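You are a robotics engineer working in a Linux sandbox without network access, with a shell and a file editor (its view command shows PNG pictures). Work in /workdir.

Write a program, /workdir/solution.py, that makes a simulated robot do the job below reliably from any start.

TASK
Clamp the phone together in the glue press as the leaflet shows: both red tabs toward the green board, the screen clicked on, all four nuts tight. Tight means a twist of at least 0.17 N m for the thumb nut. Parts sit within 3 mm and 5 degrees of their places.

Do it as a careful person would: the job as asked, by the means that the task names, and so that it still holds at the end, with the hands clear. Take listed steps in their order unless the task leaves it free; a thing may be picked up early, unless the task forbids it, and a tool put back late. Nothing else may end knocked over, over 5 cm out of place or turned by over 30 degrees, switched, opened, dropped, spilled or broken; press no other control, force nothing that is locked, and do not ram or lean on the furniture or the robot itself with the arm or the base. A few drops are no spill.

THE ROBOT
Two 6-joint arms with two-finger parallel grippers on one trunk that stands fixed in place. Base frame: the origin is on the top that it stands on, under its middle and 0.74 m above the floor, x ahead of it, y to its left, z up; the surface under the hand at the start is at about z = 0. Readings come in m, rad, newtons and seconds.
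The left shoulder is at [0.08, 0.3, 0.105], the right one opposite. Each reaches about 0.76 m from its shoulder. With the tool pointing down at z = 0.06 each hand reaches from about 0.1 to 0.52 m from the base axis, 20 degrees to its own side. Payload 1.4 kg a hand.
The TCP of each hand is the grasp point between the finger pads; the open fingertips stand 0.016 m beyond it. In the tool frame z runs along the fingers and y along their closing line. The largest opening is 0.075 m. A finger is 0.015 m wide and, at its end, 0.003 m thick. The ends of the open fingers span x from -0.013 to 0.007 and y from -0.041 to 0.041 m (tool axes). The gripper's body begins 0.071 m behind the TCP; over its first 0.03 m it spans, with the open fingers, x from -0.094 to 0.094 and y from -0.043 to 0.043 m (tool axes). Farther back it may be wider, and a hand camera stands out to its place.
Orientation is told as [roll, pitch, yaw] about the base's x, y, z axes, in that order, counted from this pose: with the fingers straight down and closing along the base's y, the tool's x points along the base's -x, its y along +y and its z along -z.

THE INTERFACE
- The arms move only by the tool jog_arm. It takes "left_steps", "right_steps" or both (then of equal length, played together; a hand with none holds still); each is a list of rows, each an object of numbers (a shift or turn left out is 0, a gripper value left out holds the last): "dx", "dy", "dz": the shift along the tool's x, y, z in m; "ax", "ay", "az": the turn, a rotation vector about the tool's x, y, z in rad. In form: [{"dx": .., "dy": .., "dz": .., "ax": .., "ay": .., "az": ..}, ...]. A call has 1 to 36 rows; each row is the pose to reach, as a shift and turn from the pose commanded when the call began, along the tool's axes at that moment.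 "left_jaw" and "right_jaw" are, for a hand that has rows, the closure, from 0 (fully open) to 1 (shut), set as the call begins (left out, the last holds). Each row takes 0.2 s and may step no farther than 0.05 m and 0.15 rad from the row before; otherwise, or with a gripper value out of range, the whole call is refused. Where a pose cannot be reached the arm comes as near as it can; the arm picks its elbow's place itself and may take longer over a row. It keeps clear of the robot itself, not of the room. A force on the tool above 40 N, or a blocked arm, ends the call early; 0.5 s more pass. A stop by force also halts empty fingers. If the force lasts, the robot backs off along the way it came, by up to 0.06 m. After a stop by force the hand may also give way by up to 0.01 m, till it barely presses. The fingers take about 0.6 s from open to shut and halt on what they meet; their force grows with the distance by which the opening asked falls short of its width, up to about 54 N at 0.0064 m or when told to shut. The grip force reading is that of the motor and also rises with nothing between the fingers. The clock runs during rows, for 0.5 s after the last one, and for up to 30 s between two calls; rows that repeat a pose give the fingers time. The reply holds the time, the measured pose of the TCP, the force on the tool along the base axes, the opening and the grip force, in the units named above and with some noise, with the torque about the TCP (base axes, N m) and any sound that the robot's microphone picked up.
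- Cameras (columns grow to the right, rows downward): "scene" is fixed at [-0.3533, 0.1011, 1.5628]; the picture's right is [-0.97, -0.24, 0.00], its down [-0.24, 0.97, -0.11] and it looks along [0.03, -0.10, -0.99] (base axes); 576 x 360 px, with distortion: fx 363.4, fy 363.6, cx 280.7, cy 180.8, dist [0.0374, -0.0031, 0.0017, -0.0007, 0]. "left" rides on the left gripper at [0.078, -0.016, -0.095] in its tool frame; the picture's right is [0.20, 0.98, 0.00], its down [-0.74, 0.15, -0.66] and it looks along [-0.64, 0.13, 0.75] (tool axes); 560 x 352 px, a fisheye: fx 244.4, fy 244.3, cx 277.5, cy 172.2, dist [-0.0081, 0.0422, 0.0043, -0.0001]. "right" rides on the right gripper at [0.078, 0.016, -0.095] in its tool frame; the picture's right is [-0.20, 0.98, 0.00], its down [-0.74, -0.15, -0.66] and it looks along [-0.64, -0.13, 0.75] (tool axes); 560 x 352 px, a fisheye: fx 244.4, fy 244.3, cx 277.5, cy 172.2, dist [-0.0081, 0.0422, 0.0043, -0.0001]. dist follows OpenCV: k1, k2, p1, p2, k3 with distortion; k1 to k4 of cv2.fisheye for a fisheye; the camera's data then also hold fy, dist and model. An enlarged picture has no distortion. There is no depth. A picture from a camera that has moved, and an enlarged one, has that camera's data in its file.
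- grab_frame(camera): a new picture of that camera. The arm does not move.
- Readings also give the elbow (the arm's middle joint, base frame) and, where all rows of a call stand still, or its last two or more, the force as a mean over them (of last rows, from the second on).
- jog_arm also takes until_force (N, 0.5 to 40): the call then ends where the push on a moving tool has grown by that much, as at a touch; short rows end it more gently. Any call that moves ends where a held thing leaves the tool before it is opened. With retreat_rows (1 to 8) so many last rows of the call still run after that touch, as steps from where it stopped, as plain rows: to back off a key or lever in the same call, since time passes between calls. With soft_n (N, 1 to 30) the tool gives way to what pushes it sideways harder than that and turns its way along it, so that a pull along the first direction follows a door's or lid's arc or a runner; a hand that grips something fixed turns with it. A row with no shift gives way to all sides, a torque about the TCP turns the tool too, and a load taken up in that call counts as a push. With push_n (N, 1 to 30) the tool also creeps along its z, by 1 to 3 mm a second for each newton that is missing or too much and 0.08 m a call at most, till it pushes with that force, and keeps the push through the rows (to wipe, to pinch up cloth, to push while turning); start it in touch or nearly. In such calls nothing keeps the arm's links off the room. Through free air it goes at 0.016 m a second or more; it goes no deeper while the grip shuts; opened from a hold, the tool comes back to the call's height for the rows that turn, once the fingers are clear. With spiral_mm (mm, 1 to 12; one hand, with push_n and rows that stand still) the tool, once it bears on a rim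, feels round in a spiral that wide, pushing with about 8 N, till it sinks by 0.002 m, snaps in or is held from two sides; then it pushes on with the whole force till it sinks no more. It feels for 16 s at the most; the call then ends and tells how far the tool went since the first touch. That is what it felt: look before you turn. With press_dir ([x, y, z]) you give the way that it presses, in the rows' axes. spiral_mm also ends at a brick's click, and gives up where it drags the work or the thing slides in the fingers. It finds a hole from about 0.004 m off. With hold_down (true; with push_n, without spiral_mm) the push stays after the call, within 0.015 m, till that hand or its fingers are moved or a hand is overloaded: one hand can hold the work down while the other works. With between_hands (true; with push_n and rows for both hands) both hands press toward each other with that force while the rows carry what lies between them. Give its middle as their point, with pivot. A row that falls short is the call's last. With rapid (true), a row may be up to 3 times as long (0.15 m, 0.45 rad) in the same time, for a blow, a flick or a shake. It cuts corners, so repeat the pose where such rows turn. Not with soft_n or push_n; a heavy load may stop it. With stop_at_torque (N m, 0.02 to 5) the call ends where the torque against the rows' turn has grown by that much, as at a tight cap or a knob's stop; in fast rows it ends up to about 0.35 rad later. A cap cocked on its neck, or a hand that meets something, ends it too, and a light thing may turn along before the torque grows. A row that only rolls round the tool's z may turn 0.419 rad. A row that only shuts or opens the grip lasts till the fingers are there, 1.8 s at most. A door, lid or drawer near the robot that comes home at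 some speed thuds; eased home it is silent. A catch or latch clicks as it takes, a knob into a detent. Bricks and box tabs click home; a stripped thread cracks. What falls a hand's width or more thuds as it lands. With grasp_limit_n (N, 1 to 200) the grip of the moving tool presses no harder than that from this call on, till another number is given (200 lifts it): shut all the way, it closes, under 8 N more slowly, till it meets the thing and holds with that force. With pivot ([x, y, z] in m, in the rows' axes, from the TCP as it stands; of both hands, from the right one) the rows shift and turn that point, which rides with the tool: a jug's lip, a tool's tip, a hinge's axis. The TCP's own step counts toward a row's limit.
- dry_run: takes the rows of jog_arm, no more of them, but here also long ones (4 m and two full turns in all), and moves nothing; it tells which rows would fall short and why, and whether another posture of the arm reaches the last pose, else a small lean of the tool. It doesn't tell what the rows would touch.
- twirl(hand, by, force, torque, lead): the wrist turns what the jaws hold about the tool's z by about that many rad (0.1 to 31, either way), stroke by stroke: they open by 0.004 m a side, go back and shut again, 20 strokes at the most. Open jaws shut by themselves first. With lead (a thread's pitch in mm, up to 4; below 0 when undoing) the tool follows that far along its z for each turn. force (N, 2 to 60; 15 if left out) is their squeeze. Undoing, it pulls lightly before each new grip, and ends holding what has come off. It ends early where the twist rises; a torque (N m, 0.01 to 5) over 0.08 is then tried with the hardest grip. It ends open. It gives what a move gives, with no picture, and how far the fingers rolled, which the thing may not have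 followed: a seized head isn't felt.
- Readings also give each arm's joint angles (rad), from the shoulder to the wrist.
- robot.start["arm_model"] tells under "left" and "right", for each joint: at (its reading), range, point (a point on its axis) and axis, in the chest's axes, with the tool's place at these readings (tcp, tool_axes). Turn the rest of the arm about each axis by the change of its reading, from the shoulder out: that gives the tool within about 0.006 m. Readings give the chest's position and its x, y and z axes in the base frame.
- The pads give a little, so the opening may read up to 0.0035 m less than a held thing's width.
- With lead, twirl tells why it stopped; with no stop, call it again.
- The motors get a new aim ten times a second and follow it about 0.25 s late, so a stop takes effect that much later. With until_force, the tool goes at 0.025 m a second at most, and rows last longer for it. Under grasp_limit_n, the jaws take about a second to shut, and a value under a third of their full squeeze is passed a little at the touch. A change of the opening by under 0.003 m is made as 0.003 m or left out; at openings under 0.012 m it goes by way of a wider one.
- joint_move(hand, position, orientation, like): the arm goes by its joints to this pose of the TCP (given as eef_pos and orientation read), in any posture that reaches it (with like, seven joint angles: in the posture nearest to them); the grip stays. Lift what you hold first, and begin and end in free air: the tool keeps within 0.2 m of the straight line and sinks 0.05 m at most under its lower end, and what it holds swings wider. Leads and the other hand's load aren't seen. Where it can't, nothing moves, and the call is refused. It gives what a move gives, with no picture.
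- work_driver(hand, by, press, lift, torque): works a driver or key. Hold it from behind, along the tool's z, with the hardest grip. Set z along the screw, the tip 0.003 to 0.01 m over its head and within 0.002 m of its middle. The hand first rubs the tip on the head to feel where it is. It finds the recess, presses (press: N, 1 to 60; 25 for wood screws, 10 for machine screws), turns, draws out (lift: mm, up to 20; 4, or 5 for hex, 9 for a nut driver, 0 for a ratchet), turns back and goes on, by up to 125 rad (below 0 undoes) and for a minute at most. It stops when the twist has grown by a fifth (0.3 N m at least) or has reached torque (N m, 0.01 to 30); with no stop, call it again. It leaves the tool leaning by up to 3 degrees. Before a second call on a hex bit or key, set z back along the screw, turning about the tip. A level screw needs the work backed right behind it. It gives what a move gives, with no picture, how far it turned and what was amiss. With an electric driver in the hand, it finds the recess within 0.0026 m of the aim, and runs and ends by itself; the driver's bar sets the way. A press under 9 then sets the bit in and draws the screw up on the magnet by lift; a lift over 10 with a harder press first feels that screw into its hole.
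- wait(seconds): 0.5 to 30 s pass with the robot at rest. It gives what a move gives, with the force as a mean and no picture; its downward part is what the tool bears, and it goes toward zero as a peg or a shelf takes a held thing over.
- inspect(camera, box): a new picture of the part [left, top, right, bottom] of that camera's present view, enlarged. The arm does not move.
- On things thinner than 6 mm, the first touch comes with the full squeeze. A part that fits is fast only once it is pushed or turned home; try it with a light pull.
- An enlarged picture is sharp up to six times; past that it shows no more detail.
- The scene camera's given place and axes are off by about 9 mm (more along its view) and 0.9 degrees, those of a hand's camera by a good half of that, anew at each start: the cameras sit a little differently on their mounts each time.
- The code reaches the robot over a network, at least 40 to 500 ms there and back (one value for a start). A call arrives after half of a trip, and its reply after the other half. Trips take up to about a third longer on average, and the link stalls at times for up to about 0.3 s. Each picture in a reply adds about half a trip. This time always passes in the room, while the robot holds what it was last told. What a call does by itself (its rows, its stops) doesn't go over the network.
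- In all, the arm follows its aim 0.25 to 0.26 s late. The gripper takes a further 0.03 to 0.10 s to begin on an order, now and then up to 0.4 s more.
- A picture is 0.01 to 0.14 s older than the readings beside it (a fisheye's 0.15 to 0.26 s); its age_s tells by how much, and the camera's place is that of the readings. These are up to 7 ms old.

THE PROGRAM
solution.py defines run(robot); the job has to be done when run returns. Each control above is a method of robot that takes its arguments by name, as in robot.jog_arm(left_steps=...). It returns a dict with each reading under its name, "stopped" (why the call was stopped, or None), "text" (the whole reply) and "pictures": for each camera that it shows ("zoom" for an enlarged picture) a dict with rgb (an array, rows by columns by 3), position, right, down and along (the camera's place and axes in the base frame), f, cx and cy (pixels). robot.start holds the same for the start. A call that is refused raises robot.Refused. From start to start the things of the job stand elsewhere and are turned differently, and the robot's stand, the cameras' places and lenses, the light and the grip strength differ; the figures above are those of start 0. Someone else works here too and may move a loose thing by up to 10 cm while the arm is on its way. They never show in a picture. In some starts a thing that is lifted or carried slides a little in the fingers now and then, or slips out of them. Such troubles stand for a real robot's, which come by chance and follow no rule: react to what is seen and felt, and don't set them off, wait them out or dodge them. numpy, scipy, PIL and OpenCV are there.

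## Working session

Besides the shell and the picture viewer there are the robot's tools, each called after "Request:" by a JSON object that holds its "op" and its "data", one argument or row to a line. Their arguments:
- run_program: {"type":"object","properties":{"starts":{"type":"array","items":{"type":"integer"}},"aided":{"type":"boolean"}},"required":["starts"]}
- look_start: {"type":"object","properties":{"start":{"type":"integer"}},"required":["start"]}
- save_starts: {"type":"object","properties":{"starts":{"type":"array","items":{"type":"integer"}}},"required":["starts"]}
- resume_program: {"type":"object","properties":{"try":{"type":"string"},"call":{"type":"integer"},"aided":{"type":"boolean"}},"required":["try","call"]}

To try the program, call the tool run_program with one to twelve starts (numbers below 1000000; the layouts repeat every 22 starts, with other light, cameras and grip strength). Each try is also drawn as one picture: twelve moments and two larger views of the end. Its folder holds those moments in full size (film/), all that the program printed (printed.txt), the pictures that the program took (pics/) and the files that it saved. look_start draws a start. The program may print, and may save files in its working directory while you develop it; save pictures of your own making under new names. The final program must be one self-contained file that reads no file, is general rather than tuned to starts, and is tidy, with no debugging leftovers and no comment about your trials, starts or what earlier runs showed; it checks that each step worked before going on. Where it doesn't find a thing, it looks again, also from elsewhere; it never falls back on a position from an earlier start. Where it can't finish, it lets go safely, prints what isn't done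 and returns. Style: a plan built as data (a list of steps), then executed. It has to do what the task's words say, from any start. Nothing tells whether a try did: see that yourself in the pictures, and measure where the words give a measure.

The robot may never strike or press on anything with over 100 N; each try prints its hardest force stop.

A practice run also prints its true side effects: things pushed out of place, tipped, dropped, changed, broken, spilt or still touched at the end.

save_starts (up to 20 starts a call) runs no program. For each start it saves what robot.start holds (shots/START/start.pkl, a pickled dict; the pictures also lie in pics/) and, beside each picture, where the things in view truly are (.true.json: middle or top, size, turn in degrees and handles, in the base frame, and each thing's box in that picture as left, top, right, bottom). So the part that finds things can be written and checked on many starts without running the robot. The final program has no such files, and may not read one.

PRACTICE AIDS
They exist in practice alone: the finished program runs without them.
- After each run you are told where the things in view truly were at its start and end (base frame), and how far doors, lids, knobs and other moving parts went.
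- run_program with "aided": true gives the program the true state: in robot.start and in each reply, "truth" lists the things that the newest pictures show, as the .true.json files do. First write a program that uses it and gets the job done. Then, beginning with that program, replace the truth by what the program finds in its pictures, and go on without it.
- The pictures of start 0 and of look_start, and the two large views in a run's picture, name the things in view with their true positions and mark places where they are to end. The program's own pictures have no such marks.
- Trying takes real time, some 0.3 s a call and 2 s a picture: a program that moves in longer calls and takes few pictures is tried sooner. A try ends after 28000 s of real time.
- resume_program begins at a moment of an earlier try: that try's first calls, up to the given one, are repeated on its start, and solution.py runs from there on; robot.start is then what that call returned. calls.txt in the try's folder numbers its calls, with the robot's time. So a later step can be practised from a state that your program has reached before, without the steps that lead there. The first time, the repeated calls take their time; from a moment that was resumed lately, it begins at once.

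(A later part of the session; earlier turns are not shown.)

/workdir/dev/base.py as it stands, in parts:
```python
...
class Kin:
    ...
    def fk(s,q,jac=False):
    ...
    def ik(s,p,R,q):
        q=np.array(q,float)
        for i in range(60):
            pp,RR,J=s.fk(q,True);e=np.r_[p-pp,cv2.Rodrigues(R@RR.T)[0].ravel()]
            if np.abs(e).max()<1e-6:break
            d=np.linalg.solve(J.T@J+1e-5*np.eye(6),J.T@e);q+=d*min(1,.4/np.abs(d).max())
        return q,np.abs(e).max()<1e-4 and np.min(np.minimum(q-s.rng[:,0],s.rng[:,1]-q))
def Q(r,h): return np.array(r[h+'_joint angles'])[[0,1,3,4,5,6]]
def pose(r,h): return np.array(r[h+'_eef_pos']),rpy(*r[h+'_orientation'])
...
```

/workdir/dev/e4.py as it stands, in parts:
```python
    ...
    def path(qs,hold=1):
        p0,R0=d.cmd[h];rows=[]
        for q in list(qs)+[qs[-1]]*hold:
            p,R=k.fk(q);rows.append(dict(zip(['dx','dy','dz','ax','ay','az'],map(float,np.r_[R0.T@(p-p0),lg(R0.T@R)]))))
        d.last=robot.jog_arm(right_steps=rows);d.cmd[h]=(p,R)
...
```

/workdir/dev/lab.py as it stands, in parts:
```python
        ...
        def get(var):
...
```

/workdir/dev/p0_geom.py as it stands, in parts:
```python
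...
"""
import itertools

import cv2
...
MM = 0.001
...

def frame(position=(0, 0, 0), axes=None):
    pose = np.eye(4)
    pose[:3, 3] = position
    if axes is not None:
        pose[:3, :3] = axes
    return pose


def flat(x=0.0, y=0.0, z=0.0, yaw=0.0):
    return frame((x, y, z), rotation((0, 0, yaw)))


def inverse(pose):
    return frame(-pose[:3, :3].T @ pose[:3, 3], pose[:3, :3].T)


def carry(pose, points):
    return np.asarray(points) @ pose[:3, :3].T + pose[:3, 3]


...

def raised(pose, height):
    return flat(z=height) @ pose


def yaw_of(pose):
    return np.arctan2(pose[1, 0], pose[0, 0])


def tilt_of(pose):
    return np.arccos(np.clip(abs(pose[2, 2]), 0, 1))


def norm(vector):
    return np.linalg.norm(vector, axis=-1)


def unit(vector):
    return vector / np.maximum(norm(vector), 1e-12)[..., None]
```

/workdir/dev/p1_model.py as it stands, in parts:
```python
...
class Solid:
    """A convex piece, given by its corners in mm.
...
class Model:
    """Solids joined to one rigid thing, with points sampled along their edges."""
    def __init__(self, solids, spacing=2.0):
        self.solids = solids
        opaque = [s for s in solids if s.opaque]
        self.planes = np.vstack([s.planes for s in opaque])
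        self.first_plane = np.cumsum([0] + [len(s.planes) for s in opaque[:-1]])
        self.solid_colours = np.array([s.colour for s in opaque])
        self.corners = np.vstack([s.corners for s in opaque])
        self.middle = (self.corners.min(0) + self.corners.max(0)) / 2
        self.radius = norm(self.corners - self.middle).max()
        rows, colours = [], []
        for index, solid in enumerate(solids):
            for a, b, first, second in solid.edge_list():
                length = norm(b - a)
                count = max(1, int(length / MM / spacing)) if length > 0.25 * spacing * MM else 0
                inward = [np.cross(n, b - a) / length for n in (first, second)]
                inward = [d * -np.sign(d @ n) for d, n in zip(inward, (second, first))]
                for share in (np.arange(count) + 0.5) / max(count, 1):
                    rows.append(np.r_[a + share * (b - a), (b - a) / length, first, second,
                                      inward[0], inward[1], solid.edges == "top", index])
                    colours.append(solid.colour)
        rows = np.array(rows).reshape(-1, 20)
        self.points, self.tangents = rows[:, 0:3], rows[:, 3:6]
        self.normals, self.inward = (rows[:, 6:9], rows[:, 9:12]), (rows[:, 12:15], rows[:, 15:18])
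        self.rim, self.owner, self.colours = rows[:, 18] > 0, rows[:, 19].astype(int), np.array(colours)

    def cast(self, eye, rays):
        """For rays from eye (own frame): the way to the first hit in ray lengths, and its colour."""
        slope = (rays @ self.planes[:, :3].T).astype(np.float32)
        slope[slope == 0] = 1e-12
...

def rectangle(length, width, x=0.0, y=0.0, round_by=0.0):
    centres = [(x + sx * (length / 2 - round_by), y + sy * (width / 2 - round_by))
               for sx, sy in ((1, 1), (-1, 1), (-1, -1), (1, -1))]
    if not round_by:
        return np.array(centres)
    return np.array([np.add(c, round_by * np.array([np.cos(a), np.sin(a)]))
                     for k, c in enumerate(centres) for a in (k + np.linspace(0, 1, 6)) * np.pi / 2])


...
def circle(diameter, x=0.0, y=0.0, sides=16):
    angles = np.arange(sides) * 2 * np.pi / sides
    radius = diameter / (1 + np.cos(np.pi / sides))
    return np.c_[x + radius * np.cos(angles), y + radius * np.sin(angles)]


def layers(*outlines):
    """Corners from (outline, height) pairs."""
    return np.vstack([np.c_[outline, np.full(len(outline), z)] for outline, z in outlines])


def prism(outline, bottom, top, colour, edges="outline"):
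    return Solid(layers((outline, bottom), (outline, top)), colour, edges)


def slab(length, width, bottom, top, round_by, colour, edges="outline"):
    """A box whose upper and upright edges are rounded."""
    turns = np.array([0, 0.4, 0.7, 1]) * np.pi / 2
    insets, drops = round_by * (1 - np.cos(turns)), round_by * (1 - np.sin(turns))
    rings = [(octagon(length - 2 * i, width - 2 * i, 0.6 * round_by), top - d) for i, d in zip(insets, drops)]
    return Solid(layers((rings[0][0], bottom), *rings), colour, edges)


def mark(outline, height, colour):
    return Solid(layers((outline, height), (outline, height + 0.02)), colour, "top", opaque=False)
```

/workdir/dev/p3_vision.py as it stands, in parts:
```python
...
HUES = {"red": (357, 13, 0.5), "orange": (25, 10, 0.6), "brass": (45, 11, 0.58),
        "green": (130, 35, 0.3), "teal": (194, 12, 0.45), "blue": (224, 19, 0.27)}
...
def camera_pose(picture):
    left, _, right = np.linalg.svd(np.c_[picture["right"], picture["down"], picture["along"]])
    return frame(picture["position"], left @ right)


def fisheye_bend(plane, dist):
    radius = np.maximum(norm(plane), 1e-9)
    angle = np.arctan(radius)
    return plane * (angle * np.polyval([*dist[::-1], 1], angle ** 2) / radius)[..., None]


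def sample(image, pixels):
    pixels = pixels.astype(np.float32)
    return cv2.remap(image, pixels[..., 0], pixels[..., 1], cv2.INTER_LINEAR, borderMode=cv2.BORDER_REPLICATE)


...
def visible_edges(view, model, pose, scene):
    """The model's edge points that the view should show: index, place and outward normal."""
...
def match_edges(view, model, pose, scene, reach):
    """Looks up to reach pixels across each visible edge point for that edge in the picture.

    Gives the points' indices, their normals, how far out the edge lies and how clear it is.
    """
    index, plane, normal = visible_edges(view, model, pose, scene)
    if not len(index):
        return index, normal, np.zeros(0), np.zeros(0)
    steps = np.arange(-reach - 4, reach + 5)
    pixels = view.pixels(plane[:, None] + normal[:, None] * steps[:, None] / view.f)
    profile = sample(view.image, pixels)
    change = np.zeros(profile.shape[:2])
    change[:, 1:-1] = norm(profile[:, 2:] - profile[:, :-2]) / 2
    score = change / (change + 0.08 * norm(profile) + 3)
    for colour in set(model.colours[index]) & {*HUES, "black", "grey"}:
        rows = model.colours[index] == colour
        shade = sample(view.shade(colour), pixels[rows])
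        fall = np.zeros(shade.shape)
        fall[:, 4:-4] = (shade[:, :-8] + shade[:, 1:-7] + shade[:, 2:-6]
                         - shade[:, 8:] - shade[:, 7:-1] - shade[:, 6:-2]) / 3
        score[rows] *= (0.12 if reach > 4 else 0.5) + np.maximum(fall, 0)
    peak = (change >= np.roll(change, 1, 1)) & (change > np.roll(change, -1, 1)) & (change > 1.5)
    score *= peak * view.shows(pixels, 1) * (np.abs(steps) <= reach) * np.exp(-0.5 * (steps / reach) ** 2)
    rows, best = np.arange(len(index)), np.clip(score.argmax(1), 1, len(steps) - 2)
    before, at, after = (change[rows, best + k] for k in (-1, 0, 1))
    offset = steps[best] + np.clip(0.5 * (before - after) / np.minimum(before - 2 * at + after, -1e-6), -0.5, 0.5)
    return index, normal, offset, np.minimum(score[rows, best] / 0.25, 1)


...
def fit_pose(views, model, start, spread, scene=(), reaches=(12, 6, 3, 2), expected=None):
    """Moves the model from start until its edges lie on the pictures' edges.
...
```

```bash
cd /workdir; python - <<'E'
import sys;sys.path.insert(0,'dev')
from lab import *
import base as B
s=pickle.load(open('shots/0/start.pkl','rb'))
for run in('006_start0','007_start22'):
  L=pickle.load(open(f'runs/{run}/log.pkl','rb'))
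  k=B.Kin(s['arm_model']['right']);rows=[]
  for e in L:
    if e['cam']!='right': continue
    Te=frame(*B.pose(e['read'],'right'));Tq=frame(*k.fk(B.Q(e['read'],'right')));C=camera_pose(e['pic'])
    rows.append(np.r_[(inverse(Te)@C)[:3,3],(inverse(Tq)@C)[:3,3],gap(Te,Tq)]*1000)
  rows=np.array(rows);print(run);print(rows[::3].round(1));print(rows.mean(0).round(2),rows.std(0).round(2),sep='\n')
E
```

```text
006_start0
[[ 78.   16.7 -95.5  77.7  16.9 -95.1   0.5   0.2  -0.1   0.2  -2.2  -1. ]
 [ 78.   16.5 -95.6  78.3  16.7 -95.3  -0.3   0.3  -0.4   1.1  -0.1   0. ]
 [ 77.7  16.7 -95.4  78.   16.8 -95.1  -0.4   0.2  -0.5   0.8   1.4   0. ]
 [ 77.3  17.  -95.2  77.6  17.2 -94.7   0.    0.1  -0.6  -1.1  -0.8  -0.1]
 [ 76.9  16.8 -94.5  76.8  16.9 -94.3   0.1   0.4   0.2   1.4  -1.1   1.3]
 [ 77.4  15.9 -95.1  77.6  16.3 -94.9  -0.3  -0.1  -0.5  -1.4   1.3  -1.3]
 [ 77.2  16.2 -94.6  77.5  16.  -94.3   0.   -0.2  -0.4   0.2   1.2   0.1]
 [ 77.5  15.6 -95.5  77.6  15.5 -94.9   0.1  -0.   -0.6  -1.   -0.3   0.1]]
[ 77.42  16.34 -95.17  77.5   16.38 -94.96   0.03   0.05  -0.25  -0.16   0.09  -0.22]
[0.34 0.5  0.35 0.4  0.6  0.38 0.22 0.21 0.27 1.03 1.18 0.96]
007_start22
[[ 76.6  14.6 -94.7  76.6  14.6 -94.3   0.   -0.1  -0.4  -0.1  -0.5  -1. ]
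 [ 77.3  15.6 -95.7  77.1  15.6 -95.1   0.1  -0.1  -0.6  -0.9   0.1  -1. ]
 [ 77.1  15.9 -95.4  77.1  15.9 -95.3   0.   -0.1  -0.1  -1.   -0.4  -0. ]
 [ 77.4  15.9 -95.3  76.8  15.9 -95.1   0.5  -0.   -0.2   0.1   0.2  -2. ]
 [ 77.4  16.  -95.2  77.7  15.9 -95.4  -0.4  -0.1   0.1  -0.4   0.7   1. ]
 [ 77.   15.6 -95.6  77.3  15.6 -95.1  -0.2   0.   -0.5   0.6  -0.3  -0.1]
 [ 77.3  15.9 -95.2  76.9  15.8 -95.2   0.3  -0.   -0.1   0.1   0.6  -1. ]
 [ 77.4  15.7 -95.5  77.1  15.6 -95.    0.4   0.   -0.5  -0.1  -0.4   0. ]
 [ 77.   15.6 -95.2  77.1  15.9 -94.7  -0.2   0.1  -0.5  -0.9   0.3  -1. ]
 [ 77.1  15.9 -95.4  76.9  15.8 -95.2   0.2  -0.2  -0.3  -0.6   0.5  -1. ]
 [ 77.3  16.  -95.2  77.   15.7 -95.2   0.4  -0.1  -0.    0.2  -1.    1. ]
 [ 77.4  15.8 -95.3  77.6  15.9 -95.5  -0.3   0.    0.1  -0.4   0.6   0.1]
 [ 77.4  15.9 -94.9  77.1  16.  -94.7   0.3   0.2  -0.3   0.1  -0.1   0.1]]
[ 77.19  15.69 -95.32  77.14  15.71 -95.1    0.07   0.01  -0.21  -0.    -0.2   -0.26]
[0.19 0.23 0.2  0.22 0.22 0.23 0.24 0.19 0.24 0.91 0.83 0.85]
```

```bash
cd /workdir; cat > tmp/cal3.py <<'E'
import sys;sys.path.insert(0,'dev')
from lab import *
import base as B
L=pickle.load(open('runs/005_start0/log.pkl','rb'));Ts,pb=pickle.load(open('tmp/base_poses2.pkl','rb'));P=flat(.2647,-.0895,0,-np.pi/2)
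s=pickle.load(open('shots/0/start.pkl','rb'))
for h in('right','left'):
    k=B.Kin(s['arm_model'][h]);M0=inverse(frame(*B.pose(s,h)))@camera_pose(s['pictures'][h]);rows=[];Y=[];prev=B.Q(s,h)
    for e,T in zip(L,Ts):
        if e['cam']!=h: continue
        Ct=P@inverse(T)@camera_pose(e['pic']);q,_=k.ik(*B.pose(e['read'],h),B.Q(e['read'],h));p,R,J=k.fk(q,True)
        Y.append(gap(Ct@inverse(M0),frame(p,R)));rows.append((J,R,q,np.sign(q-prev),p));prev=q
    Y=np.array(Y);print(h,len(Y),'q range',np.min([r[2] for r in rows],0),np.max([r[2] for r in rows],0))
    def feats(names,J,R,q,sg,p):
        c=[J,np.kron(np.eye(2),R)];pr=[.04]*6+[.006]*3+[.015]*3
        Bm=np.block([[np.eye(3),-np.cross(np.eye(3),p-[.26,-.09,0])],[np.zeros((3,3)),np.eye(3)]])
        c.append(Bm);pr+=[.02,.02,.001,.002,.002,.02]
        if 'lash' in names: c.append(J*sg);pr+=[.003]*6
        if 'gain' in names: c.append(J*(q-k.q0));pr+=[.01]*6
        if 'block' in names: c.append(np.hstack([J[:,[i]]*(q-k.q0)[j] for i in(1,2,3) for j in(1,2,3) if i!=j]));pr+=[.01]*6
        if 'grav' in names: 
            g=J[2]+np.cross(J[3:].T,-R[:,2]*.12-R[:,0]*.04)[:,2];c.append(J*g);pr+=[.05]*6
        return np.hstack(c),np.array(pr)
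    W=np.array([1/.0005]*3+[1/.003]*3)
    for names in([],['lash'],['gain'],['grav'],['gain','block'],['gain','grav'],['lash','gain','grav']):
        A=np.array([feats(names,*r)[0] for r in rows]);pr=feats(names,*rows[0])[1];res=[]
        def sol(ix):
            Aw=(A[ix]*W[:,None]).reshape(-1,len(pr));return np.linalg.solve(Aw.T@Aw+np.diag(1/pr**2),Aw.T@(Y[ix]*W).ravel())
        for i in range(len(Y)): res.append(Y[i]-A[i]@sol(np.arange(len(Y))!=i))
        x=sol(np.arange(len(Y)));print(names,(np.std(res,0)*[1e3,1e3,1e3,57,57,57]).round(2),(x[:6]).round(3),x[18:].round(3))
E
python tmp/cal3.py; python - <<'E'
import json
for i in range(20):
    T={}
    for c in('scene','left','right'):
        for t in json.load(open(f'/workdir/shots/{i}/pics/000_{c}.true.json'))['things']: T[(t['name'],tuple(t['centre']))]=t
    print(i,'; '.join('%s %d,%d %d'%(t['name'].split()[-1][:4],t['centre'][0]*1000,t['centre'][1]*1000,t['yaw']) for n in('open phone body','replacement screen','slim battery','press pad','parts rest','scrap tray') for t in T.values() if t['name']==n))
E
```

```text
right 26 q range [ 0.2657 -0.287   1.2761  0.9805  1.2077 -0.9661] [1.0956 0.4717 2.0836 1.4454 1.8314 1.1223]
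[] [1.47 1.3  0.45 0.46 0.52 0.56] [-0.005 -0.008  0.03  -0.036 -0.026 -0.017] []
['lash'] [1.13 0.91 0.48 0.25 0.39 0.33] [-0.004 -0.004  0.017 -0.024 -0.026 -0.017] [ 0.001 -0.     0.    -0.005 -0.006 -0.006]
['gain'] [1.45 1.3  0.65 0.41 0.4  0.49] [-0.012  0.009 -0.032  0.007 -0.025 -0.016] [ 0.014  0.008  0.019 -0.026 -0.026 -0.005]
['grav'] [1.49 1.34 0.45 0.43 0.42 0.55] [-0.005  0.009 -0.006 -0.025 -0.024 -0.018] [ 0.     0.024 -0.058 -0.18  -0.19   0.019]
['gain', 'block'] [1.39 1.26 0.41 0.41 0.38 0.49] [-0.016 -0.014  0.019 -0.025 -0.026 -0.016] [ 0.019  0.002 -0.008 -0.011 -0.026 -0.006  0.003 -0.005  0.008  0.003 -0.019  0.022]
['gain', 'grav'] [1.46 1.3  0.63 0.42 0.39 0.49] [-0.013  0.002 -0.021  0.003 -0.024 -0.016] [ 0.015  0.006  0.018 -0.018 -0.026 -0.005  0.    -0.011  0.017 -0.124 -0.015  0.005]
['lash', 'gain', 'grav'] [1.17 0.95 0.49 0.28 0.34 0.31] [-0.008 -0.007 -0.003 -0.007 -0.025 -0.017] [ 0.001  0.     0.    -0.005 -0.005 -0.005  0.007 -0.002  0.002 -0.013 -0.017 -0.003  0.    -0.018 -0.005 -0.086 -0.003  0.004]
left 26 q range [ 0.8439  0.1647  0.9201  0.8582  1.1252 -0.8771] [1.3384 0.622  1.6157 1.4711 2.0198 1.7586]
[] [1.15 0.78 0.57 0.28 0.45 0.35] [ 0.003  0.003  0.036 -0.018  0.025  0.005] []
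['lash'] [0.95 0.77 0.54 0.22 0.27 0.23] [ 0.003  0.008  0.02  -0.005  0.027  0.004] [-0.001 -0.001  0.001 -0.003 -0.006 -0.003]
['gain'] [1.13 0.71 0.62 0.23 0.36 0.24] [-0.009  0.002  0.013  0.012  0.026  0.005] [ 0.015  0.008  0.011 -0.012 -0.028  0.001]
['grav'] [1.16 0.8  0.58 0.24 0.39 0.33] [ 0.003  0.019  0.019 -0.013  0.025  0.005] [ 0.     0.031 -0.024 -0.081 -0.234  0.01 ]
['gain', 'block'] [1.11 0.74 0.6  0.24 0.36 0.24] [-0.011  0.002  0.014  0.012  0.026  0.005] [ 0.017  0.005  0.006 -0.001 -0.027  0.001  0.002  0.002 -0.     0.003 -0.009  0.011]
['gain', 'grav'] [1.14 0.73 0.6  0.23 0.36 0.24] [-0.009  0.011  0.023  0.01   0.026  0.005] [ 0.015  0.012  0.012 -0.011 -0.027  0.001  0.     0.025  0.038 -0.052 -0.03   0.002]
['lash', 'gain', 'grav'] [0.95 0.77 0.57 0.22 0.26 0.21] [-0.002  0.007  0.015  0.006  0.027  0.004] [-0.    -0.001  0.001 -0.002 -0.005 -0.002  0.007  0.006  0.004 -0.005 -0.014  0.     0.     0.003  0.008 -0.033 -0.009  0.001]
0 body 238,121 -91; scre 334,120 -91; batt 110,-15 87; pad 247,-312 -85; rest 349,-303 -85; rest 331,120 -91; tray 370,410 -90
1 body 145,172 -112; scre 234,137 -112; batt 469,249 -39; pad 191,-382 -72; rest 289,-350 -72; rest 240,420 -90; tray 370,410 -90
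2 body 228,162 -88; scre 324,165 -88; batt 347,-78 2; pad 236,-262 -87; rest 338,-257 -87; rest 321,165 -88; tray 370,460 -90
3 body 183,324 -97; scre 278,313 -97; batt 346,192 -163; pad 139,-92 -114; rest 275,313 -97; rest 233,-134 -114
4 body 246,317 -87; scre 341,322 -87; batt 403,192 -23; pad 193,-120 -103; rest 338,322 -87; rest 293,-143 -103
5 body 232,175 -90; scre 328,175 -90; batt 467,187 -100; pad 233,-304 -82; rest 335,-290 -82; rest 325,175 -90; rest 240,470 -90; tray 370,460 -90
6 body 263,284 -81; scre 358,298 -81; batt 370,390 72; pad 233,-173 -83; rest 355,298 -81; rest 335,-160 -83; tray 370,560 -90
7 body 433,438 -126; scre 511,382 -126; batt 504,100 -84; pad 161,45 -135; rest 509,384 -126; rest 233,-28 -135
8 body 252,189 -92; scre 348,186 -92; batt 132,175 -127; pad 165,-241 -102; rest 345,186 -92; rest 266,-262 -102; tray 370,460 -90
9 body 236,230 -74; scre 328,257 -74; batt 334,217 133; pad 261,-277 -67; rest 356,-237 -67; rest 325,256 -74; tray 370,510 -90
10 body 248,197 -89; scre 344,199 -89; batt 342,284 54; pad 177,-208 -99; rest 341,199 -89; rest 279,-224 -99; tray 370,510 -90
11 body 177,223 -92; scre 272,219 -92; batt 306,220 -57; pad 209,-223 -83; rest 311,-211 -83; rest 269,219 -92; tray 370,510 -90
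12 body 213,108 -86; scre 309,114 -86; batt 254,229 -170; pad 219,-288 -97; rest 321,-301 -97; rest 240,420 -90; rest 306,114 -86; tray 370,410 -90
13 body 239,339 -104; scre 332,317 -104; batt 414,336 -44; pad 195,-208 -93; rest 329,318 -104; rest 298,-213 -93; tray 370,560 -90
14 body 243,264 -92; scre 339,260 -92; batt 172,88 -124; pad 202,-258 -89; rest 336,260 -92; rest 305,-256 -89; tray 370,510 -90
15 body 202,377 -107; scre 293,349 -107; batt 278,202 17; pad 240,-135 -95; rest 290,349 -107; rest 342,-144 -95; tray 370,610 -90
16 body 248,212 -75; scre 340,237 -75; batt 382,71 -168; pad 212,-228 -86; rest 337,237 -75; rest 315,-221 -86; rest 240,520 -90; tray 370,510 -90
17 body 192,228 -90; scre 288,228 -90; batt 406,299 163; pad 201,-233 -106; rest 300,-262 -106; rest 285,228 -90; tray 370,510 -90
18 body 158,118 -65; scre 245,159 -65; batt 274,198 7; pad 236,-362 -64; rest 328,-317 -64; tray 370,410 -90
19 body 111,483 -104; scre 204,460 -104; batt 259,330 179; pad 233,-37 -87; rest 201,460 -104; rest 336,-33 -87
```

```bash
cd /workdir; cat > dev/p2_parts.py <<'E'
# ---------------------------------------------------------------- the things of the job

SIGNS = tuple(itertools.product((1, -1), repeat=2))
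STUD_X, STUD_Y, PIN_X, PIN_Y = 36.0, 47.05, 72.8, 22.0
PHONE_LENGTH, TIP = 124.0, 16.0


def peg(width, tip_width, x, y, bottom, neck, top, colour="steel", edges="upper"):
    shaft, tip = circle(width, x, y), circle(tip_width, x, y)
    return Solid(layers((shaft, bottom), (shaft, neck), (tip, top)), colour, edges)


def press_solids():
    yield slab(200, 125, 0, 12, 2.7, "blue", "upper")
    yield slab(92, 42.1, 12, 19.9, 1.2, "black")
    for sx, sy in SIGNS:
        yield mark(circle(9, 90 * sx, 53.1 * sy), 12.05, "steel")
        yield peg(4.6, 2.8, PIN_X * sx, PIN_Y * sy, 12, 19.1, 22.1)
        yield peg(5.5, 4.1, STUD_X * sx, STUD_Y * sy, 12, 58.35, 59.05)


def stop_solids():
    wall = [(-9.7, 0), (-9.7, 26), (8.3, 26), (10.2, 22), (10.2, 0)]
    ear = [(37.85, 0), (37.85, 26), (31.9, 26), (30, 22), (30, 0)]
    yield Solid([(x, y, z) for x in (-37.85, 37.85) for y, z in wall], "orange")
    for side in (1, -1):
        yield Solid([(side * x, y, z) for y in (10.2, 22.1) for x, z in ear], "orange")
        yield mark(circle(5.6, side * PIN_Y, 0), 26, "hole")


def body_solids():
    yield prism(rectangle(PHONE_LENGTH, 58.6, round_by=8.15), 0, 1.3, "black", "none")
    for side in (1, -1):
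        yield prism(rectangle(108, 2.2, y=28.2 * side), 0, 6.5, "steel", "none")
        yield prism(rectangle(2.2, 43, x=60.9 * side), 0, 6.5, "steel", "none")
    yield mark(rectangle(PHONE_LENGTH, 58.6, round_by=8.15), 6.5, "rim")
    yield mark(rectangle(119.6, 54.2, round_by=5.9), 6.5, "inside")
    yield mark(rectangle(33.5, 50.6, 39.05), 3.5, "green")


def battery_solids():
    yield prism(rectangle(65, 36.1), 0, 4.4, "black")
    yield mark(rectangle(14.2, 18.4, 25.4), 4.4, "red")


def screen_solids():
    yield prism(rectangle(PHONE_LENGTH, 58.1, round_by=7.6), 0, 1.9, "black")
    yield mark(rectangle(14.4, 18.35, 47), 2.1, "red")


def plate_solids():
    yield prism(rectangle(123, 58.1), 0, 6, "steel", "none")
    yield mark(rectangle(123, 58.1), 6, "grey")
    yield prism(circle(11.7), 6, 14.4, "black", "upper")
    yield peg(17.7, 15.7, 0, 0, 14.4, 25.4, 26.4, "black", "outline")


def bar_solids():
    yield prism(rectangle(120, 17.8), 0, 10.1, "red")
    for side in (1, -1):
        yield mark(circle(7.3, side * STUD_Y, 0), 10.1, "hole")


def nut_solids():
    yield prism(circle(14), 0, 3.6, "steel", "none")
    yield prism(circle(23.6, sides=24), 3.6, 14, "brass")
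    yield mark(circle(6.6), 14, "hole")


class Kind:
    """A sort of thing. Lengths are in mm, and the fingers close along the thing's own y.

    colours are those that it is found by; the first shows as a patch of about that area around
    spot. symmetry tells how often it fits in a full turn (0: round). The fingers squeeze it
    with that many newtons where it has that width, with their tips at that height over its foot.
    """

    def __init__(self, name, solids, colours, spot, area, symmetry, width=0.0, tips=0.0, squeeze=0.0,
                 round_grip=False, spacing=1.5):
        self.name, self.model = name, Model(list(solids), spacing)
        self.colours, self.spot, self.area = colours, np.array(spot) * MM, area * MM ** 2
        self.symmetry, self.round_grip = symmetry, round_grip
        self.width, self.tips, self.squeeze = width * MM, tips * MM, squeeze


PRESS = Kind("glue press", press_solids(), ("blue",), (0, 0, 12), 21000, 2, spacing=2.0)
LEAFLET = Kind("leaflet", [Solid(layers((rectangle(420, 193), 0), (rectangle(420, 2), 265)), "grey")],
               ("grey",), (0, 0, 130), 80000, 2, spacing=6.0)
STOP = Kind("end stop", stop_solids(), ("orange",), (0, 2, 20), 2200, 1, 19.9, 8, 45)
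BODY = Kind("phone body", body_solids(), ("green", "inside"), (39, 0, 3.5), 1100, 1, 58.6, 1.2, 25)
BATTERY = Kind("battery", battery_solids(), ("red", "black"), (25.4, 0, 4.4), 260, 1, 36.1, 0.8, 25)
SCREEN = Kind("screen", screen_solids(), ("red", "black"), (47, 0, 2), 260, 1, 58.1, -1.5, 20)
PAD = Kind("pad", [slab(122, 56.9, 0, 7.8, 1.5, "green")], ("green",), (0, 0, 7), 7000, 2, 56.9, 1.5, 15)
PLATE = Kind("pressure plate", plate_solids(), ("black", "grey"), (0, 0, 20), 330, 2, 17.7, 11, 45, True)
BAR = Kind("clamp bar", bar_solids(), ("red",), (0, 0, 8), 2400, 2, 17.8, 1.2, 50)
NUT = Kind("thumb nut", nut_solids(), ("brass",), (0, 0, 11), 500, 0, 23.6, 3, 30, True, spacing=1.0)
STOCK = {STOP: 2, BODY: 1, BATTERY: 1, SCREEN: 1, PAD: 1, PLATE: 1, BAR: 2, NUT: 4}


def finger_section(height, front, back, inner, outer, opening, side):
    return [(x, side * (opening / 2 + y), TIP - height) for x in (front, back) for y in (inner, outer)]


@functools.lru_cache(maxsize=None)
def hand_model(opening, tips_only=False):
    """The gripper in its tool frame, opened by that many mm."""
    sections = [(0, 5.5, -4.3, 0.1, 2.2), (1, 6, -5.5, -0.2, 2.6), (21, 6.4, -23.3, 0.05, 5.9),
                (42, 8, -39, 1, 13), (62, 10, -66, 3, 23), (76, 12, -96, 3, 26)]
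    solids = []
    for side in (1, -1):
        rings = [finger_section(*section, opening, side) for section in sections]
        solids.append(Solid(rings[0] + rings[1] + rings[2], "black", "upper"))
        if not tips_only:
            solids += [Solid(lower + upper, "black") for lower, upper in zip(rings[2:], rings[3:])]
    if tips_only:
        return Model(solids, 0.7)
    solids += [prism(rectangle(110, 124, -41), -100, -60, "black"), prism(circle(76, -44, sides=8), -220, -100, "black"),
               prism(rectangle(34, 64, 80), -116, -90, "black")]
    return Model(solids, 3.0)


E
python - <<'E'
import re
p='/workdir/dev/p0_geom.py';s=open(p).read()
s=s.replace("import itertools\n","import functools\nimport itertools\n")
s=s.replace('''def frame(position''','''def nearest_rotation(matrix):
    left, _, right = np.linalg.svd(matrix)
    return left @ right


def frame(position''')
s=s.replace('''def raised(pose''','''def moving_with(point, pose):
    """The matrix that turns a nudge of the pose into the nudge of a point that rides on it."""
    return np.block([[np.eye(3), np.cross(point - pose[:3, 3], np.eye(3))], [np.zeros((3, 3)), np.eye(3)]])


def raised(pose''')
s=s.replace('''def tilt_of''','''def wrapped(angle, turn=2 * np.pi):
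    return (angle + turn / 2) % turn - turn / 2


def tilt_of''')
open(p,'w').write(s)
p='/workdir/dev/p1_model.py';s=open(p).read()
s=s.replace('''

def rectangle(''','''
    def distance(self, points):
        """At least how far each point (own frame) is from the solids; below zero inside."""
        outside = points @ self.planes[:, :3].T + self.planes[:, 3]
        return np.maximum.reduceat(outside, self.first_plane, axis=1).min(1)


def clearance(first, first_pose, second, second_pose):
    """About how far two models are apart; below zero where they overlap."""
    least = 0.1
    between = inverse(second_pose) @ first_pose
    for model, other, pose in ((first, second, between), (second, first, inverse(between))):
        points = carry(pose, model.shell)
        points = points[np.all((points > other.low - 0.05) & (points < other.high + 0.05), axis=1)]
        least = min(least, other.distance(points).min(initial=0.05))
    return least


def rectangle(''',1)
s=s.replace('''        self.middle = (self.corners.min(0) + self.corners.max(0)) / 2
''','''        self.low, self.high = self.corners.min(0), self.corners.max(0)
        self.middle = (self.low + self.high) / 2
''')
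s=s.replace('''np.array(colours)

    def cast''','''np.array(colours)
        shell = np.vstack([self.corners, self.points])
        self.shell = shell[np.unique(np.round(shell / (3 * MM)), axis=0, return_index=True)[1]]

    def cast''')
open(p,'w').write(s)
E
ls runs/002_start1/pics runs/003_start0/pics runs/004_start0/pics | head -60; python -c "
import numpy as np;v=np.array([1.,2,3]);w=np.array([.1,.2,.5]);print(np.cross(v,np.eye(3))@w,np.cross(w,v))"; python -c "
import pickle;s=pickle.load(open('/workdir/shots/0/start.pkl','rb'));print([k for k in s],s['chest position'],{k:v for k,v in s['pictures']['scene'].items() if k!='rgb'})"
```

```text
runs/002_start1/pics:
000_left.json
000_left.png
000_right.json
000_right.png
000_scene.json
000_scene.png

runs/003_start0/pics:
000_left.json
000_left.png
000_right.json
000_right.png
000_scene.json
000_scene.png
001_zoom.json
001_zoom.png
002_zoom.json
002_zoom.png
003_zoom.json
003_zoom.png
004_zoom.json
004_zoom.png
005_zoom.json
005_zoom.png
006_zoom.json
006_zoom.png
007_zoom.json
007_zoom.png
008_zoom.json
008_zoom.png
009_zoom.json
009_zoom.png
010_zoom.json
010_zoom.png
011_zoom.json
011_zoom.png
012_zoom.json
012_zoom.png
015_right.json
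015_right.png

runs/004_start0/pics:
000_left.json
000_left.png
000_right.json
000_right.png
000_scene.json
000_scene.png
003_right.json
003_right.png
004_zoom.json
004_zoom.png
005_zoom.json
005_zoom.png
006_zoom.json
006_zoom.png
009_right.json
009_right.png
010_zoom.json
[-0.4  0.2  0. ] [-0.4  0.2  0. ]
['stopped', 'text', 't', 'left_eef_pos', 'left_orientation', 'left_contact_force', 'left_ft_torque', 'left_gripper_width', 'left_finger_force', 'left_joint angles', 'left_elbow', 'right_eef_pos', 'right_orientation', 'right_contact_force', 'right_ft_torque', 'right_gripper_width', 'right_finger_force', 'right_joint angles', 'right_elbow', 'chest position', 'chest axes', 'pictures', 'arm_model'] [0.0, 0.0, 0.1052] {'position': array([-0.3533,  0.1011,  1.5628]), 'right': array([-0.9708, -0.24  ,  0.    ]), 'down': array([-0.2386,  0.9652, -0.1068]), 'along': array([ 0.0256, -0.1037, -0.9943]), 'f': 363.4, 'cx': 280.7, 'cy': 180.8, 'fy': 363.6, 'dist': array([ 0.0374, -0.0031,  0.0017, -0.0007,  0.    ]), 'model': 'radial', 'age_s': 0.032}
```

```bash
cd /workdir; python - <<'E'
p='/workdir/dev/p3_vision.py';s=open(p).read()
a=s.index('HUES = ');b=s.index('def fisheye_bend')
s=s[:a]+'''HUES = {"red": (357, 13, 0.5), "orange": (24, 10, 0.6), "brass": (45, 11, 0.56),
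        "green": (130, 35, 0.3), "blue": (224, 19, 0.27)}
SHADES = {*HUES, "black", "inside", "grey"}
TABLE_COLOUR = np.array([165, 155, 130], np.float32)


def ramp(value, low, high):
    return np.clip((value - low) / (high - low), 0, 1)


class View:
    """One picture, with its colours scaled by balance, and where its camera stood."""

    def __init__(self, picture, pose, balance=1.0):
        self.image = cv2.GaussianBlur(picture["rgb"].astype(np.float32) * np.float32(balance), (0, 0), 0.7)
        self.f, self.centre = picture["f"], np.array([picture["cx"], picture["cy"]]) - 0.5
        self.fisheye = picture["dist"] if picture.get("model") == "fisheye" else None
        self.pose = pose
        self.size = np.array(self.image.shape[1::-1])
        self.hsv = cv2.cvtColor(self.image, cv2.COLOR_RGB2HSV)
        self.shades = {}

    def pixels(self, plane):
        """Pixels of points on the plane at unit distance before the camera."""
        if self.fisheye is not None:
            plane = fisheye_bend(plane, self.fisheye)
        return plane * self.f + self.centre

    def project(self, points):
        local = carry(inverse(self.pose), points)
        return self.pixels(local[..., :2] / np.maximum(local[..., 2:], 1e-4))

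    def at_height(self, pixels, height):
        """The points at that height which these pixels show."""
        plane = (pixels - self.centre) / self.f
        if self.fisheye is not None:
            table = np.tan(np.linspace(0, 1.4, 200))
            bent = fisheye_bend(table[:, None], self.fisheye)[:, 0]
            plane = unit(plane) * np.interp(norm(plane), bent, table)[..., None]
        rays = plane @ self.pose[:3, :2].T + self.pose[:3, 2]
        return self.pose[:3, 3] + rays * (height - self.pose[2, 3]) / np.minimum(rays[..., 2:], -1e-3)

    def scale(self, point):
        """Pixels to a metre of level ground near that point."""
        origin, *steps = self.project(point + MM * np.array([[0, 0, 0], [1, 0, 0], [0, 1, 0]]))
        return np.sqrt(abs(np.linalg.det(steps - origin))) / MM

    def shows(self, pixels, margin=2):
        inside = np.all((pixels > margin) & (pixels < self.size - 1 - margin), axis=-1)
        return inside if self.fisheye is None else inside & (norm(pixels - self.centre) < 1.12 * self.f)

    def shade(self, colour):
        """How much each pixel looks like that colour, from 0 to 1."""
        if colour not in self.shades:
            hue, saturation, value = np.moveaxis(self.hsv, 2, 0)
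            if colour in HUES:
                middle, spread, least = HUES[colour]
                shade = (ramp(np.abs(wrapped(hue - middle, 360)), spread * 1.2, spread * 0.8)
                         * ramp(saturation, least - 0.08, least + 0.08) * ramp(value, 18, 30))
            elif colour == "black":
                shade = ramp(value, 75, 50) * ramp(saturation * value, 24, 14)
            elif colour == "inside":
                shade = ramp(value, 105, 75) * ramp(saturation * value, 40, 25)
            elif colour == "grey":
                warmth = (self.image[..., 0] - self.image[..., 2]) / np.maximum(value, 1)
                shade = ramp(value, 60, 85) * ramp(saturation, 0.3, 0.2) * ramp(warmth, 0.14, 0.08)
            else:
                shade = (ramp(np.abs(hue - 42), 30, 20) * ramp(np.abs(saturation - 0.27), 0.22, 0.16)
                         * ramp(value, 45, 65))
            self.shades[colour] = shade.astype(np.float32)
        return self.shades[colour]


def camera_pose(picture):
    return frame(picture["position"], nearest_rotation(np.c_[picture["right"], picture["down"], picture["along"]]))


def colour_balance(picture):
    """The scaling that gives the table in this picture its standard colour."""
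    view = View(picture, camera_pose(picture))
    pixels = view.project(table_grid(0.01))
    pixels = pixels[view.shows(pixels)][None]
    (hue, saturation, value), colours = sample(view.hsv, pixels)[0].T, sample(view.image, pixels)[0]
    warm = (np.abs(hue - 45) < 45) & (saturation < 0.5) & (value > 0.6 * np.percentile(value, 70))
    return TABLE_COLOUR / np.median(colours[warm] if warm.sum() > 50 else colours, axis=0)


def table_grid(step):
    """Points on the part of the table where the hands can work."""
    x, y = np.meshgrid(np.arange(0.05, 0.5, step), np.arange(-0.55, 0.55 + step / 2, step))
    return np.c_[x.ravel(), y.ravel(), np.zeros(x.size)]


'''+s[b:]
s=s.replace('''& {*HUES, "black", "grey"}:''','''& SHADES:''')
s=s.rstrip('\n')+'''


def likeness(view, kind, pose, scene, probe, shifts=np.zeros((1, 2))):
    """How well the kind's colours end at its edges, from -1 to 1, for each shift in the picture."""
    index, plane, normal = visible_edges(view, kind.model, pose, scene)
    across = normal * max(1.5 / view.f, probe / norm(pose[:3, 3] - view.pose[:3, 3]))
    total = np.zeros(len(shifts))
    for colour in kind.colours:
        rows = np.flatnonzero(kind.model.colours[index] == colour)
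        rows = rows[::len(rows) // 50 + 1]
        if len(rows) > 5:
            inner, outer = (sample(view.shade(colour), view.pixels(plane[rows] + side * across[rows]) + shifts[:, None])
                            for side in (-1, 1))
            total += (inner - outer).mean(1)
    return total / len(kind.colours)


def patches(view, kind):
    """The outlines of patches that have the kind's first colour and about its size."""
    mask = (view.shade(kind.colours[0]) > 0.5).astype(np.uint8)
    count, labels, stats, centres = cv2.connectedComponentsWithStats(mask)
    for label in 1 + np.flatnonzero(stats[1:, cv2.CC_STAT_AREA] > 15):
        point = view.at_height(centres[label], kind.spot[2])
        area = stats[label, cv2.CC_STAT_AREA] / view.scale(point) ** 2
        if -0.05 < point[0] < 0.7 and abs(point[1]) < 0.8 and 0.25 < area / kind.area < 5:
            yield cv2.convexHull(np.argwhere(labels == label)[:, ::-1].astype(np.int32))


def guesses(view, kind, outline, height, scene):
    """Level poses at that height for a thing whose spot lies within the outline, best first."""
    step = max(2 * MM, kind.model.radius / 22)
    middle = view.at_height(outline[:, 0].mean(0), height + kind.spot[2])
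    stride = max(1, int(step * view.scale(middle)))
    mask = cv2.fillConvexPoly(np.zeros(view.size[::-1], np.uint8), outline, 1)
    places = np.vstack([np.argwhere(mask[::stride, ::stride])[:, ::-1] * stride, outline[:1, 0]]).astype(float)
    turns = np.arange(0, 2 * np.pi / kind.symmetry, 2 * step / kind.model.radius) if kind.symmetry else [0.0]
    found = []
    for yaw in turns:
        scores = likeness(view, kind, flat(*middle, yaw) @ frame(-kind.spot), scene, 1.3 * step,
                          places - view.project(middle))
        for _ in range(STOCK.get(kind, 1)):
            best = scores.argmax()
            point = view.at_height(places[best], height + kind.spot[2])
            found.append((scores[best], flat(*point, yaw) @ frame(-kind.spot)))
            scores = np.where(norm(places - places[best]) < 8 * stride, -1, scores)
    return [pose for score, pose in sorted(found, key=lambda pair: -pair[0]) if score > 0.25]


def refit(view, kind, pose, scene, shift, turn, tilt=None):
    """Fits a thing that lies within about that shift and turn of the pose; None if it isn't there."""
    tilt = turn if tilt is None else tilt
    distance = norm(pose[:3, 3] - view.pose[:3, 3])
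    reach = int(np.clip(1.5 * np.hypot(shift, turn * kind.model.radius) * view.f / distance, 4, 40))
    reaches = [r for r in (reach, reach * 2 // 3, reach // 3) if r > 3] + [3, 2]
    spread = [shift] * 3 + [tilt, tilt, turn if kind.symmetry else 0.001]
    fit = fit_pose([view], kind.model, pose, spread, scene, reaches)
    fit.likeness = likeness(view, kind, fit.pose, scene, 1.5 * MM)[0]
    return fit if fit.support > 0.5 and fit.count > 15 and fit.likeness > 0.35 else None


def alike(kind, pose, other, shift, turn):
    """Whether two poses of a thing are the same but for that shift and turn."""
    step = gap(pose, other)
    yaw = wrapped(yaw_of(pose) - yaw_of(other), 2 * np.pi / kind.symmetry) if kind.symmetry else 0
    return norm(step[:3]) < shift and abs(yaw) < turn and norm(pose[:3, 2] - other[:3, 2]) < turn


def detect(view, kind, scene, height=6 * MM):
    """Fits of the things of this kind that the view shows, best first."""
    found = []
    for outline in patches(view, kind):
        tried = []
        for pose in guesses(view, kind, outline, height, scene):
            if len(tried) < 2 + STOCK.get(kind, 1) and not any(alike(kind, pose, other, 0.012, 0.35) for other in tried):
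                tried.append(pose)
                found.append(refit(view, kind, pose, scene, 4 * MM, 0.07))
    kept = []
    for fit in sorted(filter(None, found), key=lambda fit: -fit.support - fit.likeness):
        if all(clearance(kind.model, fit.pose, kind.model, other.pose) > -2.5 * MM
               and norm(gap(fit.pose, other.pose)[:2]) > 0.014 for other in kept):
            kept.append(fit)
    return kept


'''
open(p,'w').write(s)
E
cat > tmp/det0.py <<'E'
import sys;sys.path.insert(0,'dev')
from lab import *
ims=[]
for i in range(20):
    s=pickle.load(open(f'shots/{i}/start.pkl','rb'));p=s['pictures']['scene'];t=time.time()
    bal=colour_balance(p);v=View(p,camera_pose(p),bal);F=detect(v,PRESS,(),0)
    print(i,bal.round(2),[colour_balance(s['pictures'][h]).round(2) for h in HANDS],[(f.pose[:3,3].round(3),round(np.degrees(yaw_of(f.pose))),round(f.support,2),round(f.likeness,2)) for f in F],'%.1fs'%(time.time()-t))
E
python tmp/det0.py | sed 's/array//g;s/np.float64//g'
```

```text
0 [1.15 1.17 1.25] [([1.43, 1.53, 1.68], dtype=float32), ([1.24, 1.22, 1.27], dtype=float32)] [(([ 0.296, -0.097,  0.004]), 89, (0.89), (0.62))] 0.7s
1 [1.04 1.04 1.04] [([1.14, 1.19, 1.24], dtype=float32), ([1.03, 1.04, 1.08], dtype=float32)] [(([ 0.293, -0.084,  0.004]), 92, (0.82), (0.63))] 0.5s
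2 [1.05 1.08 1.1 ] [([1.13, 1.19, 1.26], dtype=float32), ([1.  , 1.01, 1.05], dtype=float32)] [(([ 0.288, -0.071,  0.004]), 90, (0.89), (0.66))] 0.5s
3 [0.94 0.94 0.89] [([1.16, 1.12, 1.08], dtype=float32), ([1.04, 1.01, 0.97], dtype=float32)] [(([0.287, 0.107, 0.007]), 91, (0.88), (0.61))] 0.5s
4 [1.   0.98 0.98] [([1.31, 1.29, 1.37], dtype=float32), ([1.18, 1.13, 1.15], dtype=float32)] [(([0.269, 0.108, 0.005]), 91, (0.84), (0.53))] 0.5s
5 [1.12 1.17 1.27] [([1.26, 1.28, 1.39], dtype=float32), ([1.11, 1.12, 1.2 ], dtype=float32)] [(([ 0.259, -0.048,  0.005]), 89, (0.92), (0.57))] 0.5s
6 [1.08 1.12 1.11] [([1.01, 1.1 , 1.14], dtype=float32), ([1.06, 1.11, 1.14], dtype=float32)] [(([0.276, 0.043, 0.004]), 89, (0.77), (0.7))] 0.5s
7 [1.16 1.18 1.25] [([1.05, 1.06, 1.12], dtype=float32), ([1.5 , 1.48, 1.54], dtype=float32)] [(([0.309, 0.178, 0.003]), 45, (0.66), (0.41))] 0.5s
8 [0.98 1.02 1.08] [([1.4 , 1.49, 1.63], dtype=float32), ([1.15, 1.22, 1.33], dtype=float32)] [(([ 0.28 , -0.053,  0.005]), 90, (0.91), (0.65))] 0.5s
9 [1.12 1.07 1.04] [([1.28, 1.32, 1.34], dtype=float32), ([1.06, 1.06, 1.08], dtype=float32)] [(([0.293, 0.035, 0.006]), 89, (0.84), (0.73))] 0.5s
10 [1.16 1.15 1.16] [([1.37, 1.37, 1.38], dtype=float32), ([1.11, 1.14, 1.18], dtype=float32)] [(([ 0.247, -0.023,  0.004]), 90, (0.93), (0.65))] 0.6s
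11 [0.97 0.99 1.  ] [([1.37, 1.42, 1.45], dtype=float32), ([1.06, 1.11, 1.13], dtype=float32)] [(([0.271, 0.021, 0.004]), 89, (0.85), (0.52))] 0.5s
12 [0.9  0.9  0.92] [([1.24, 1.22, 1.28], dtype=float32), ([1.09, 1.08, 1.12], dtype=float32)] [(([ 0.305, -0.077,  0.004]), 88, (0.8), (0.65))] 0.5s
13 [1.04 1.05 1.09] [([1.21, 1.25, 1.37], dtype=float32), ([1.36, 1.27, 1.31], dtype=float32)] [(([0.264, 0.036, 0.004]), 90, (0.85), (0.53))] 0.5s
14 [0.8  0.8  0.81] [([0.96, 1.  , 1.04], dtype=float32), ([0.98, 0.99, 0.97], dtype=float32)] [(([0.262, 0.017, 0.003]), 91, (0.83), (0.38))] 0.4s
15 [0.95 1.   1.07] [([0.99, 1.01, 1.11], dtype=float32), ([1.08, 1.13, 1.27], dtype=float32)] [(([0.234, 0.079, 0.006]), 85, (0.63), (0.67))] 0.5s
16 [0.88 0.85 0.81] [([1.13, 1.17, 1.23], dtype=float32), ([1.  , 1.05, 1.09], dtype=float32)] [(([0.27 , 0.014, 0.003]), 88, (0.8), (0.51))] 0.5s
17 [0.91 0.94 0.95] [([1.27, 1.32, 1.4 ], dtype=float32), ([1.07, 1.02, 1.02], dtype=float32)] [(([ 0.297, -0.003,  0.005]), 90, (0.84), (0.43))] 0.4s
18 [0.97 1.   1.02] [([1.2 , 1.22, 1.25], dtype=float32), ([1.29, 1.27, 1.29], dtype=float32)] [(([ 0.255, -0.099,  0.003]), 91, (0.87), (0.52))] 0.5s
19 [1.15 1.16 1.13] [([1.22, 1.24, 1.22], dtype=float32), ([1.21, 1.2 , 1.16], dtype=float32)] [(([0.254, 0.21 , 0.005]), 90, (0.65), (0.49))] 0.5s
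```

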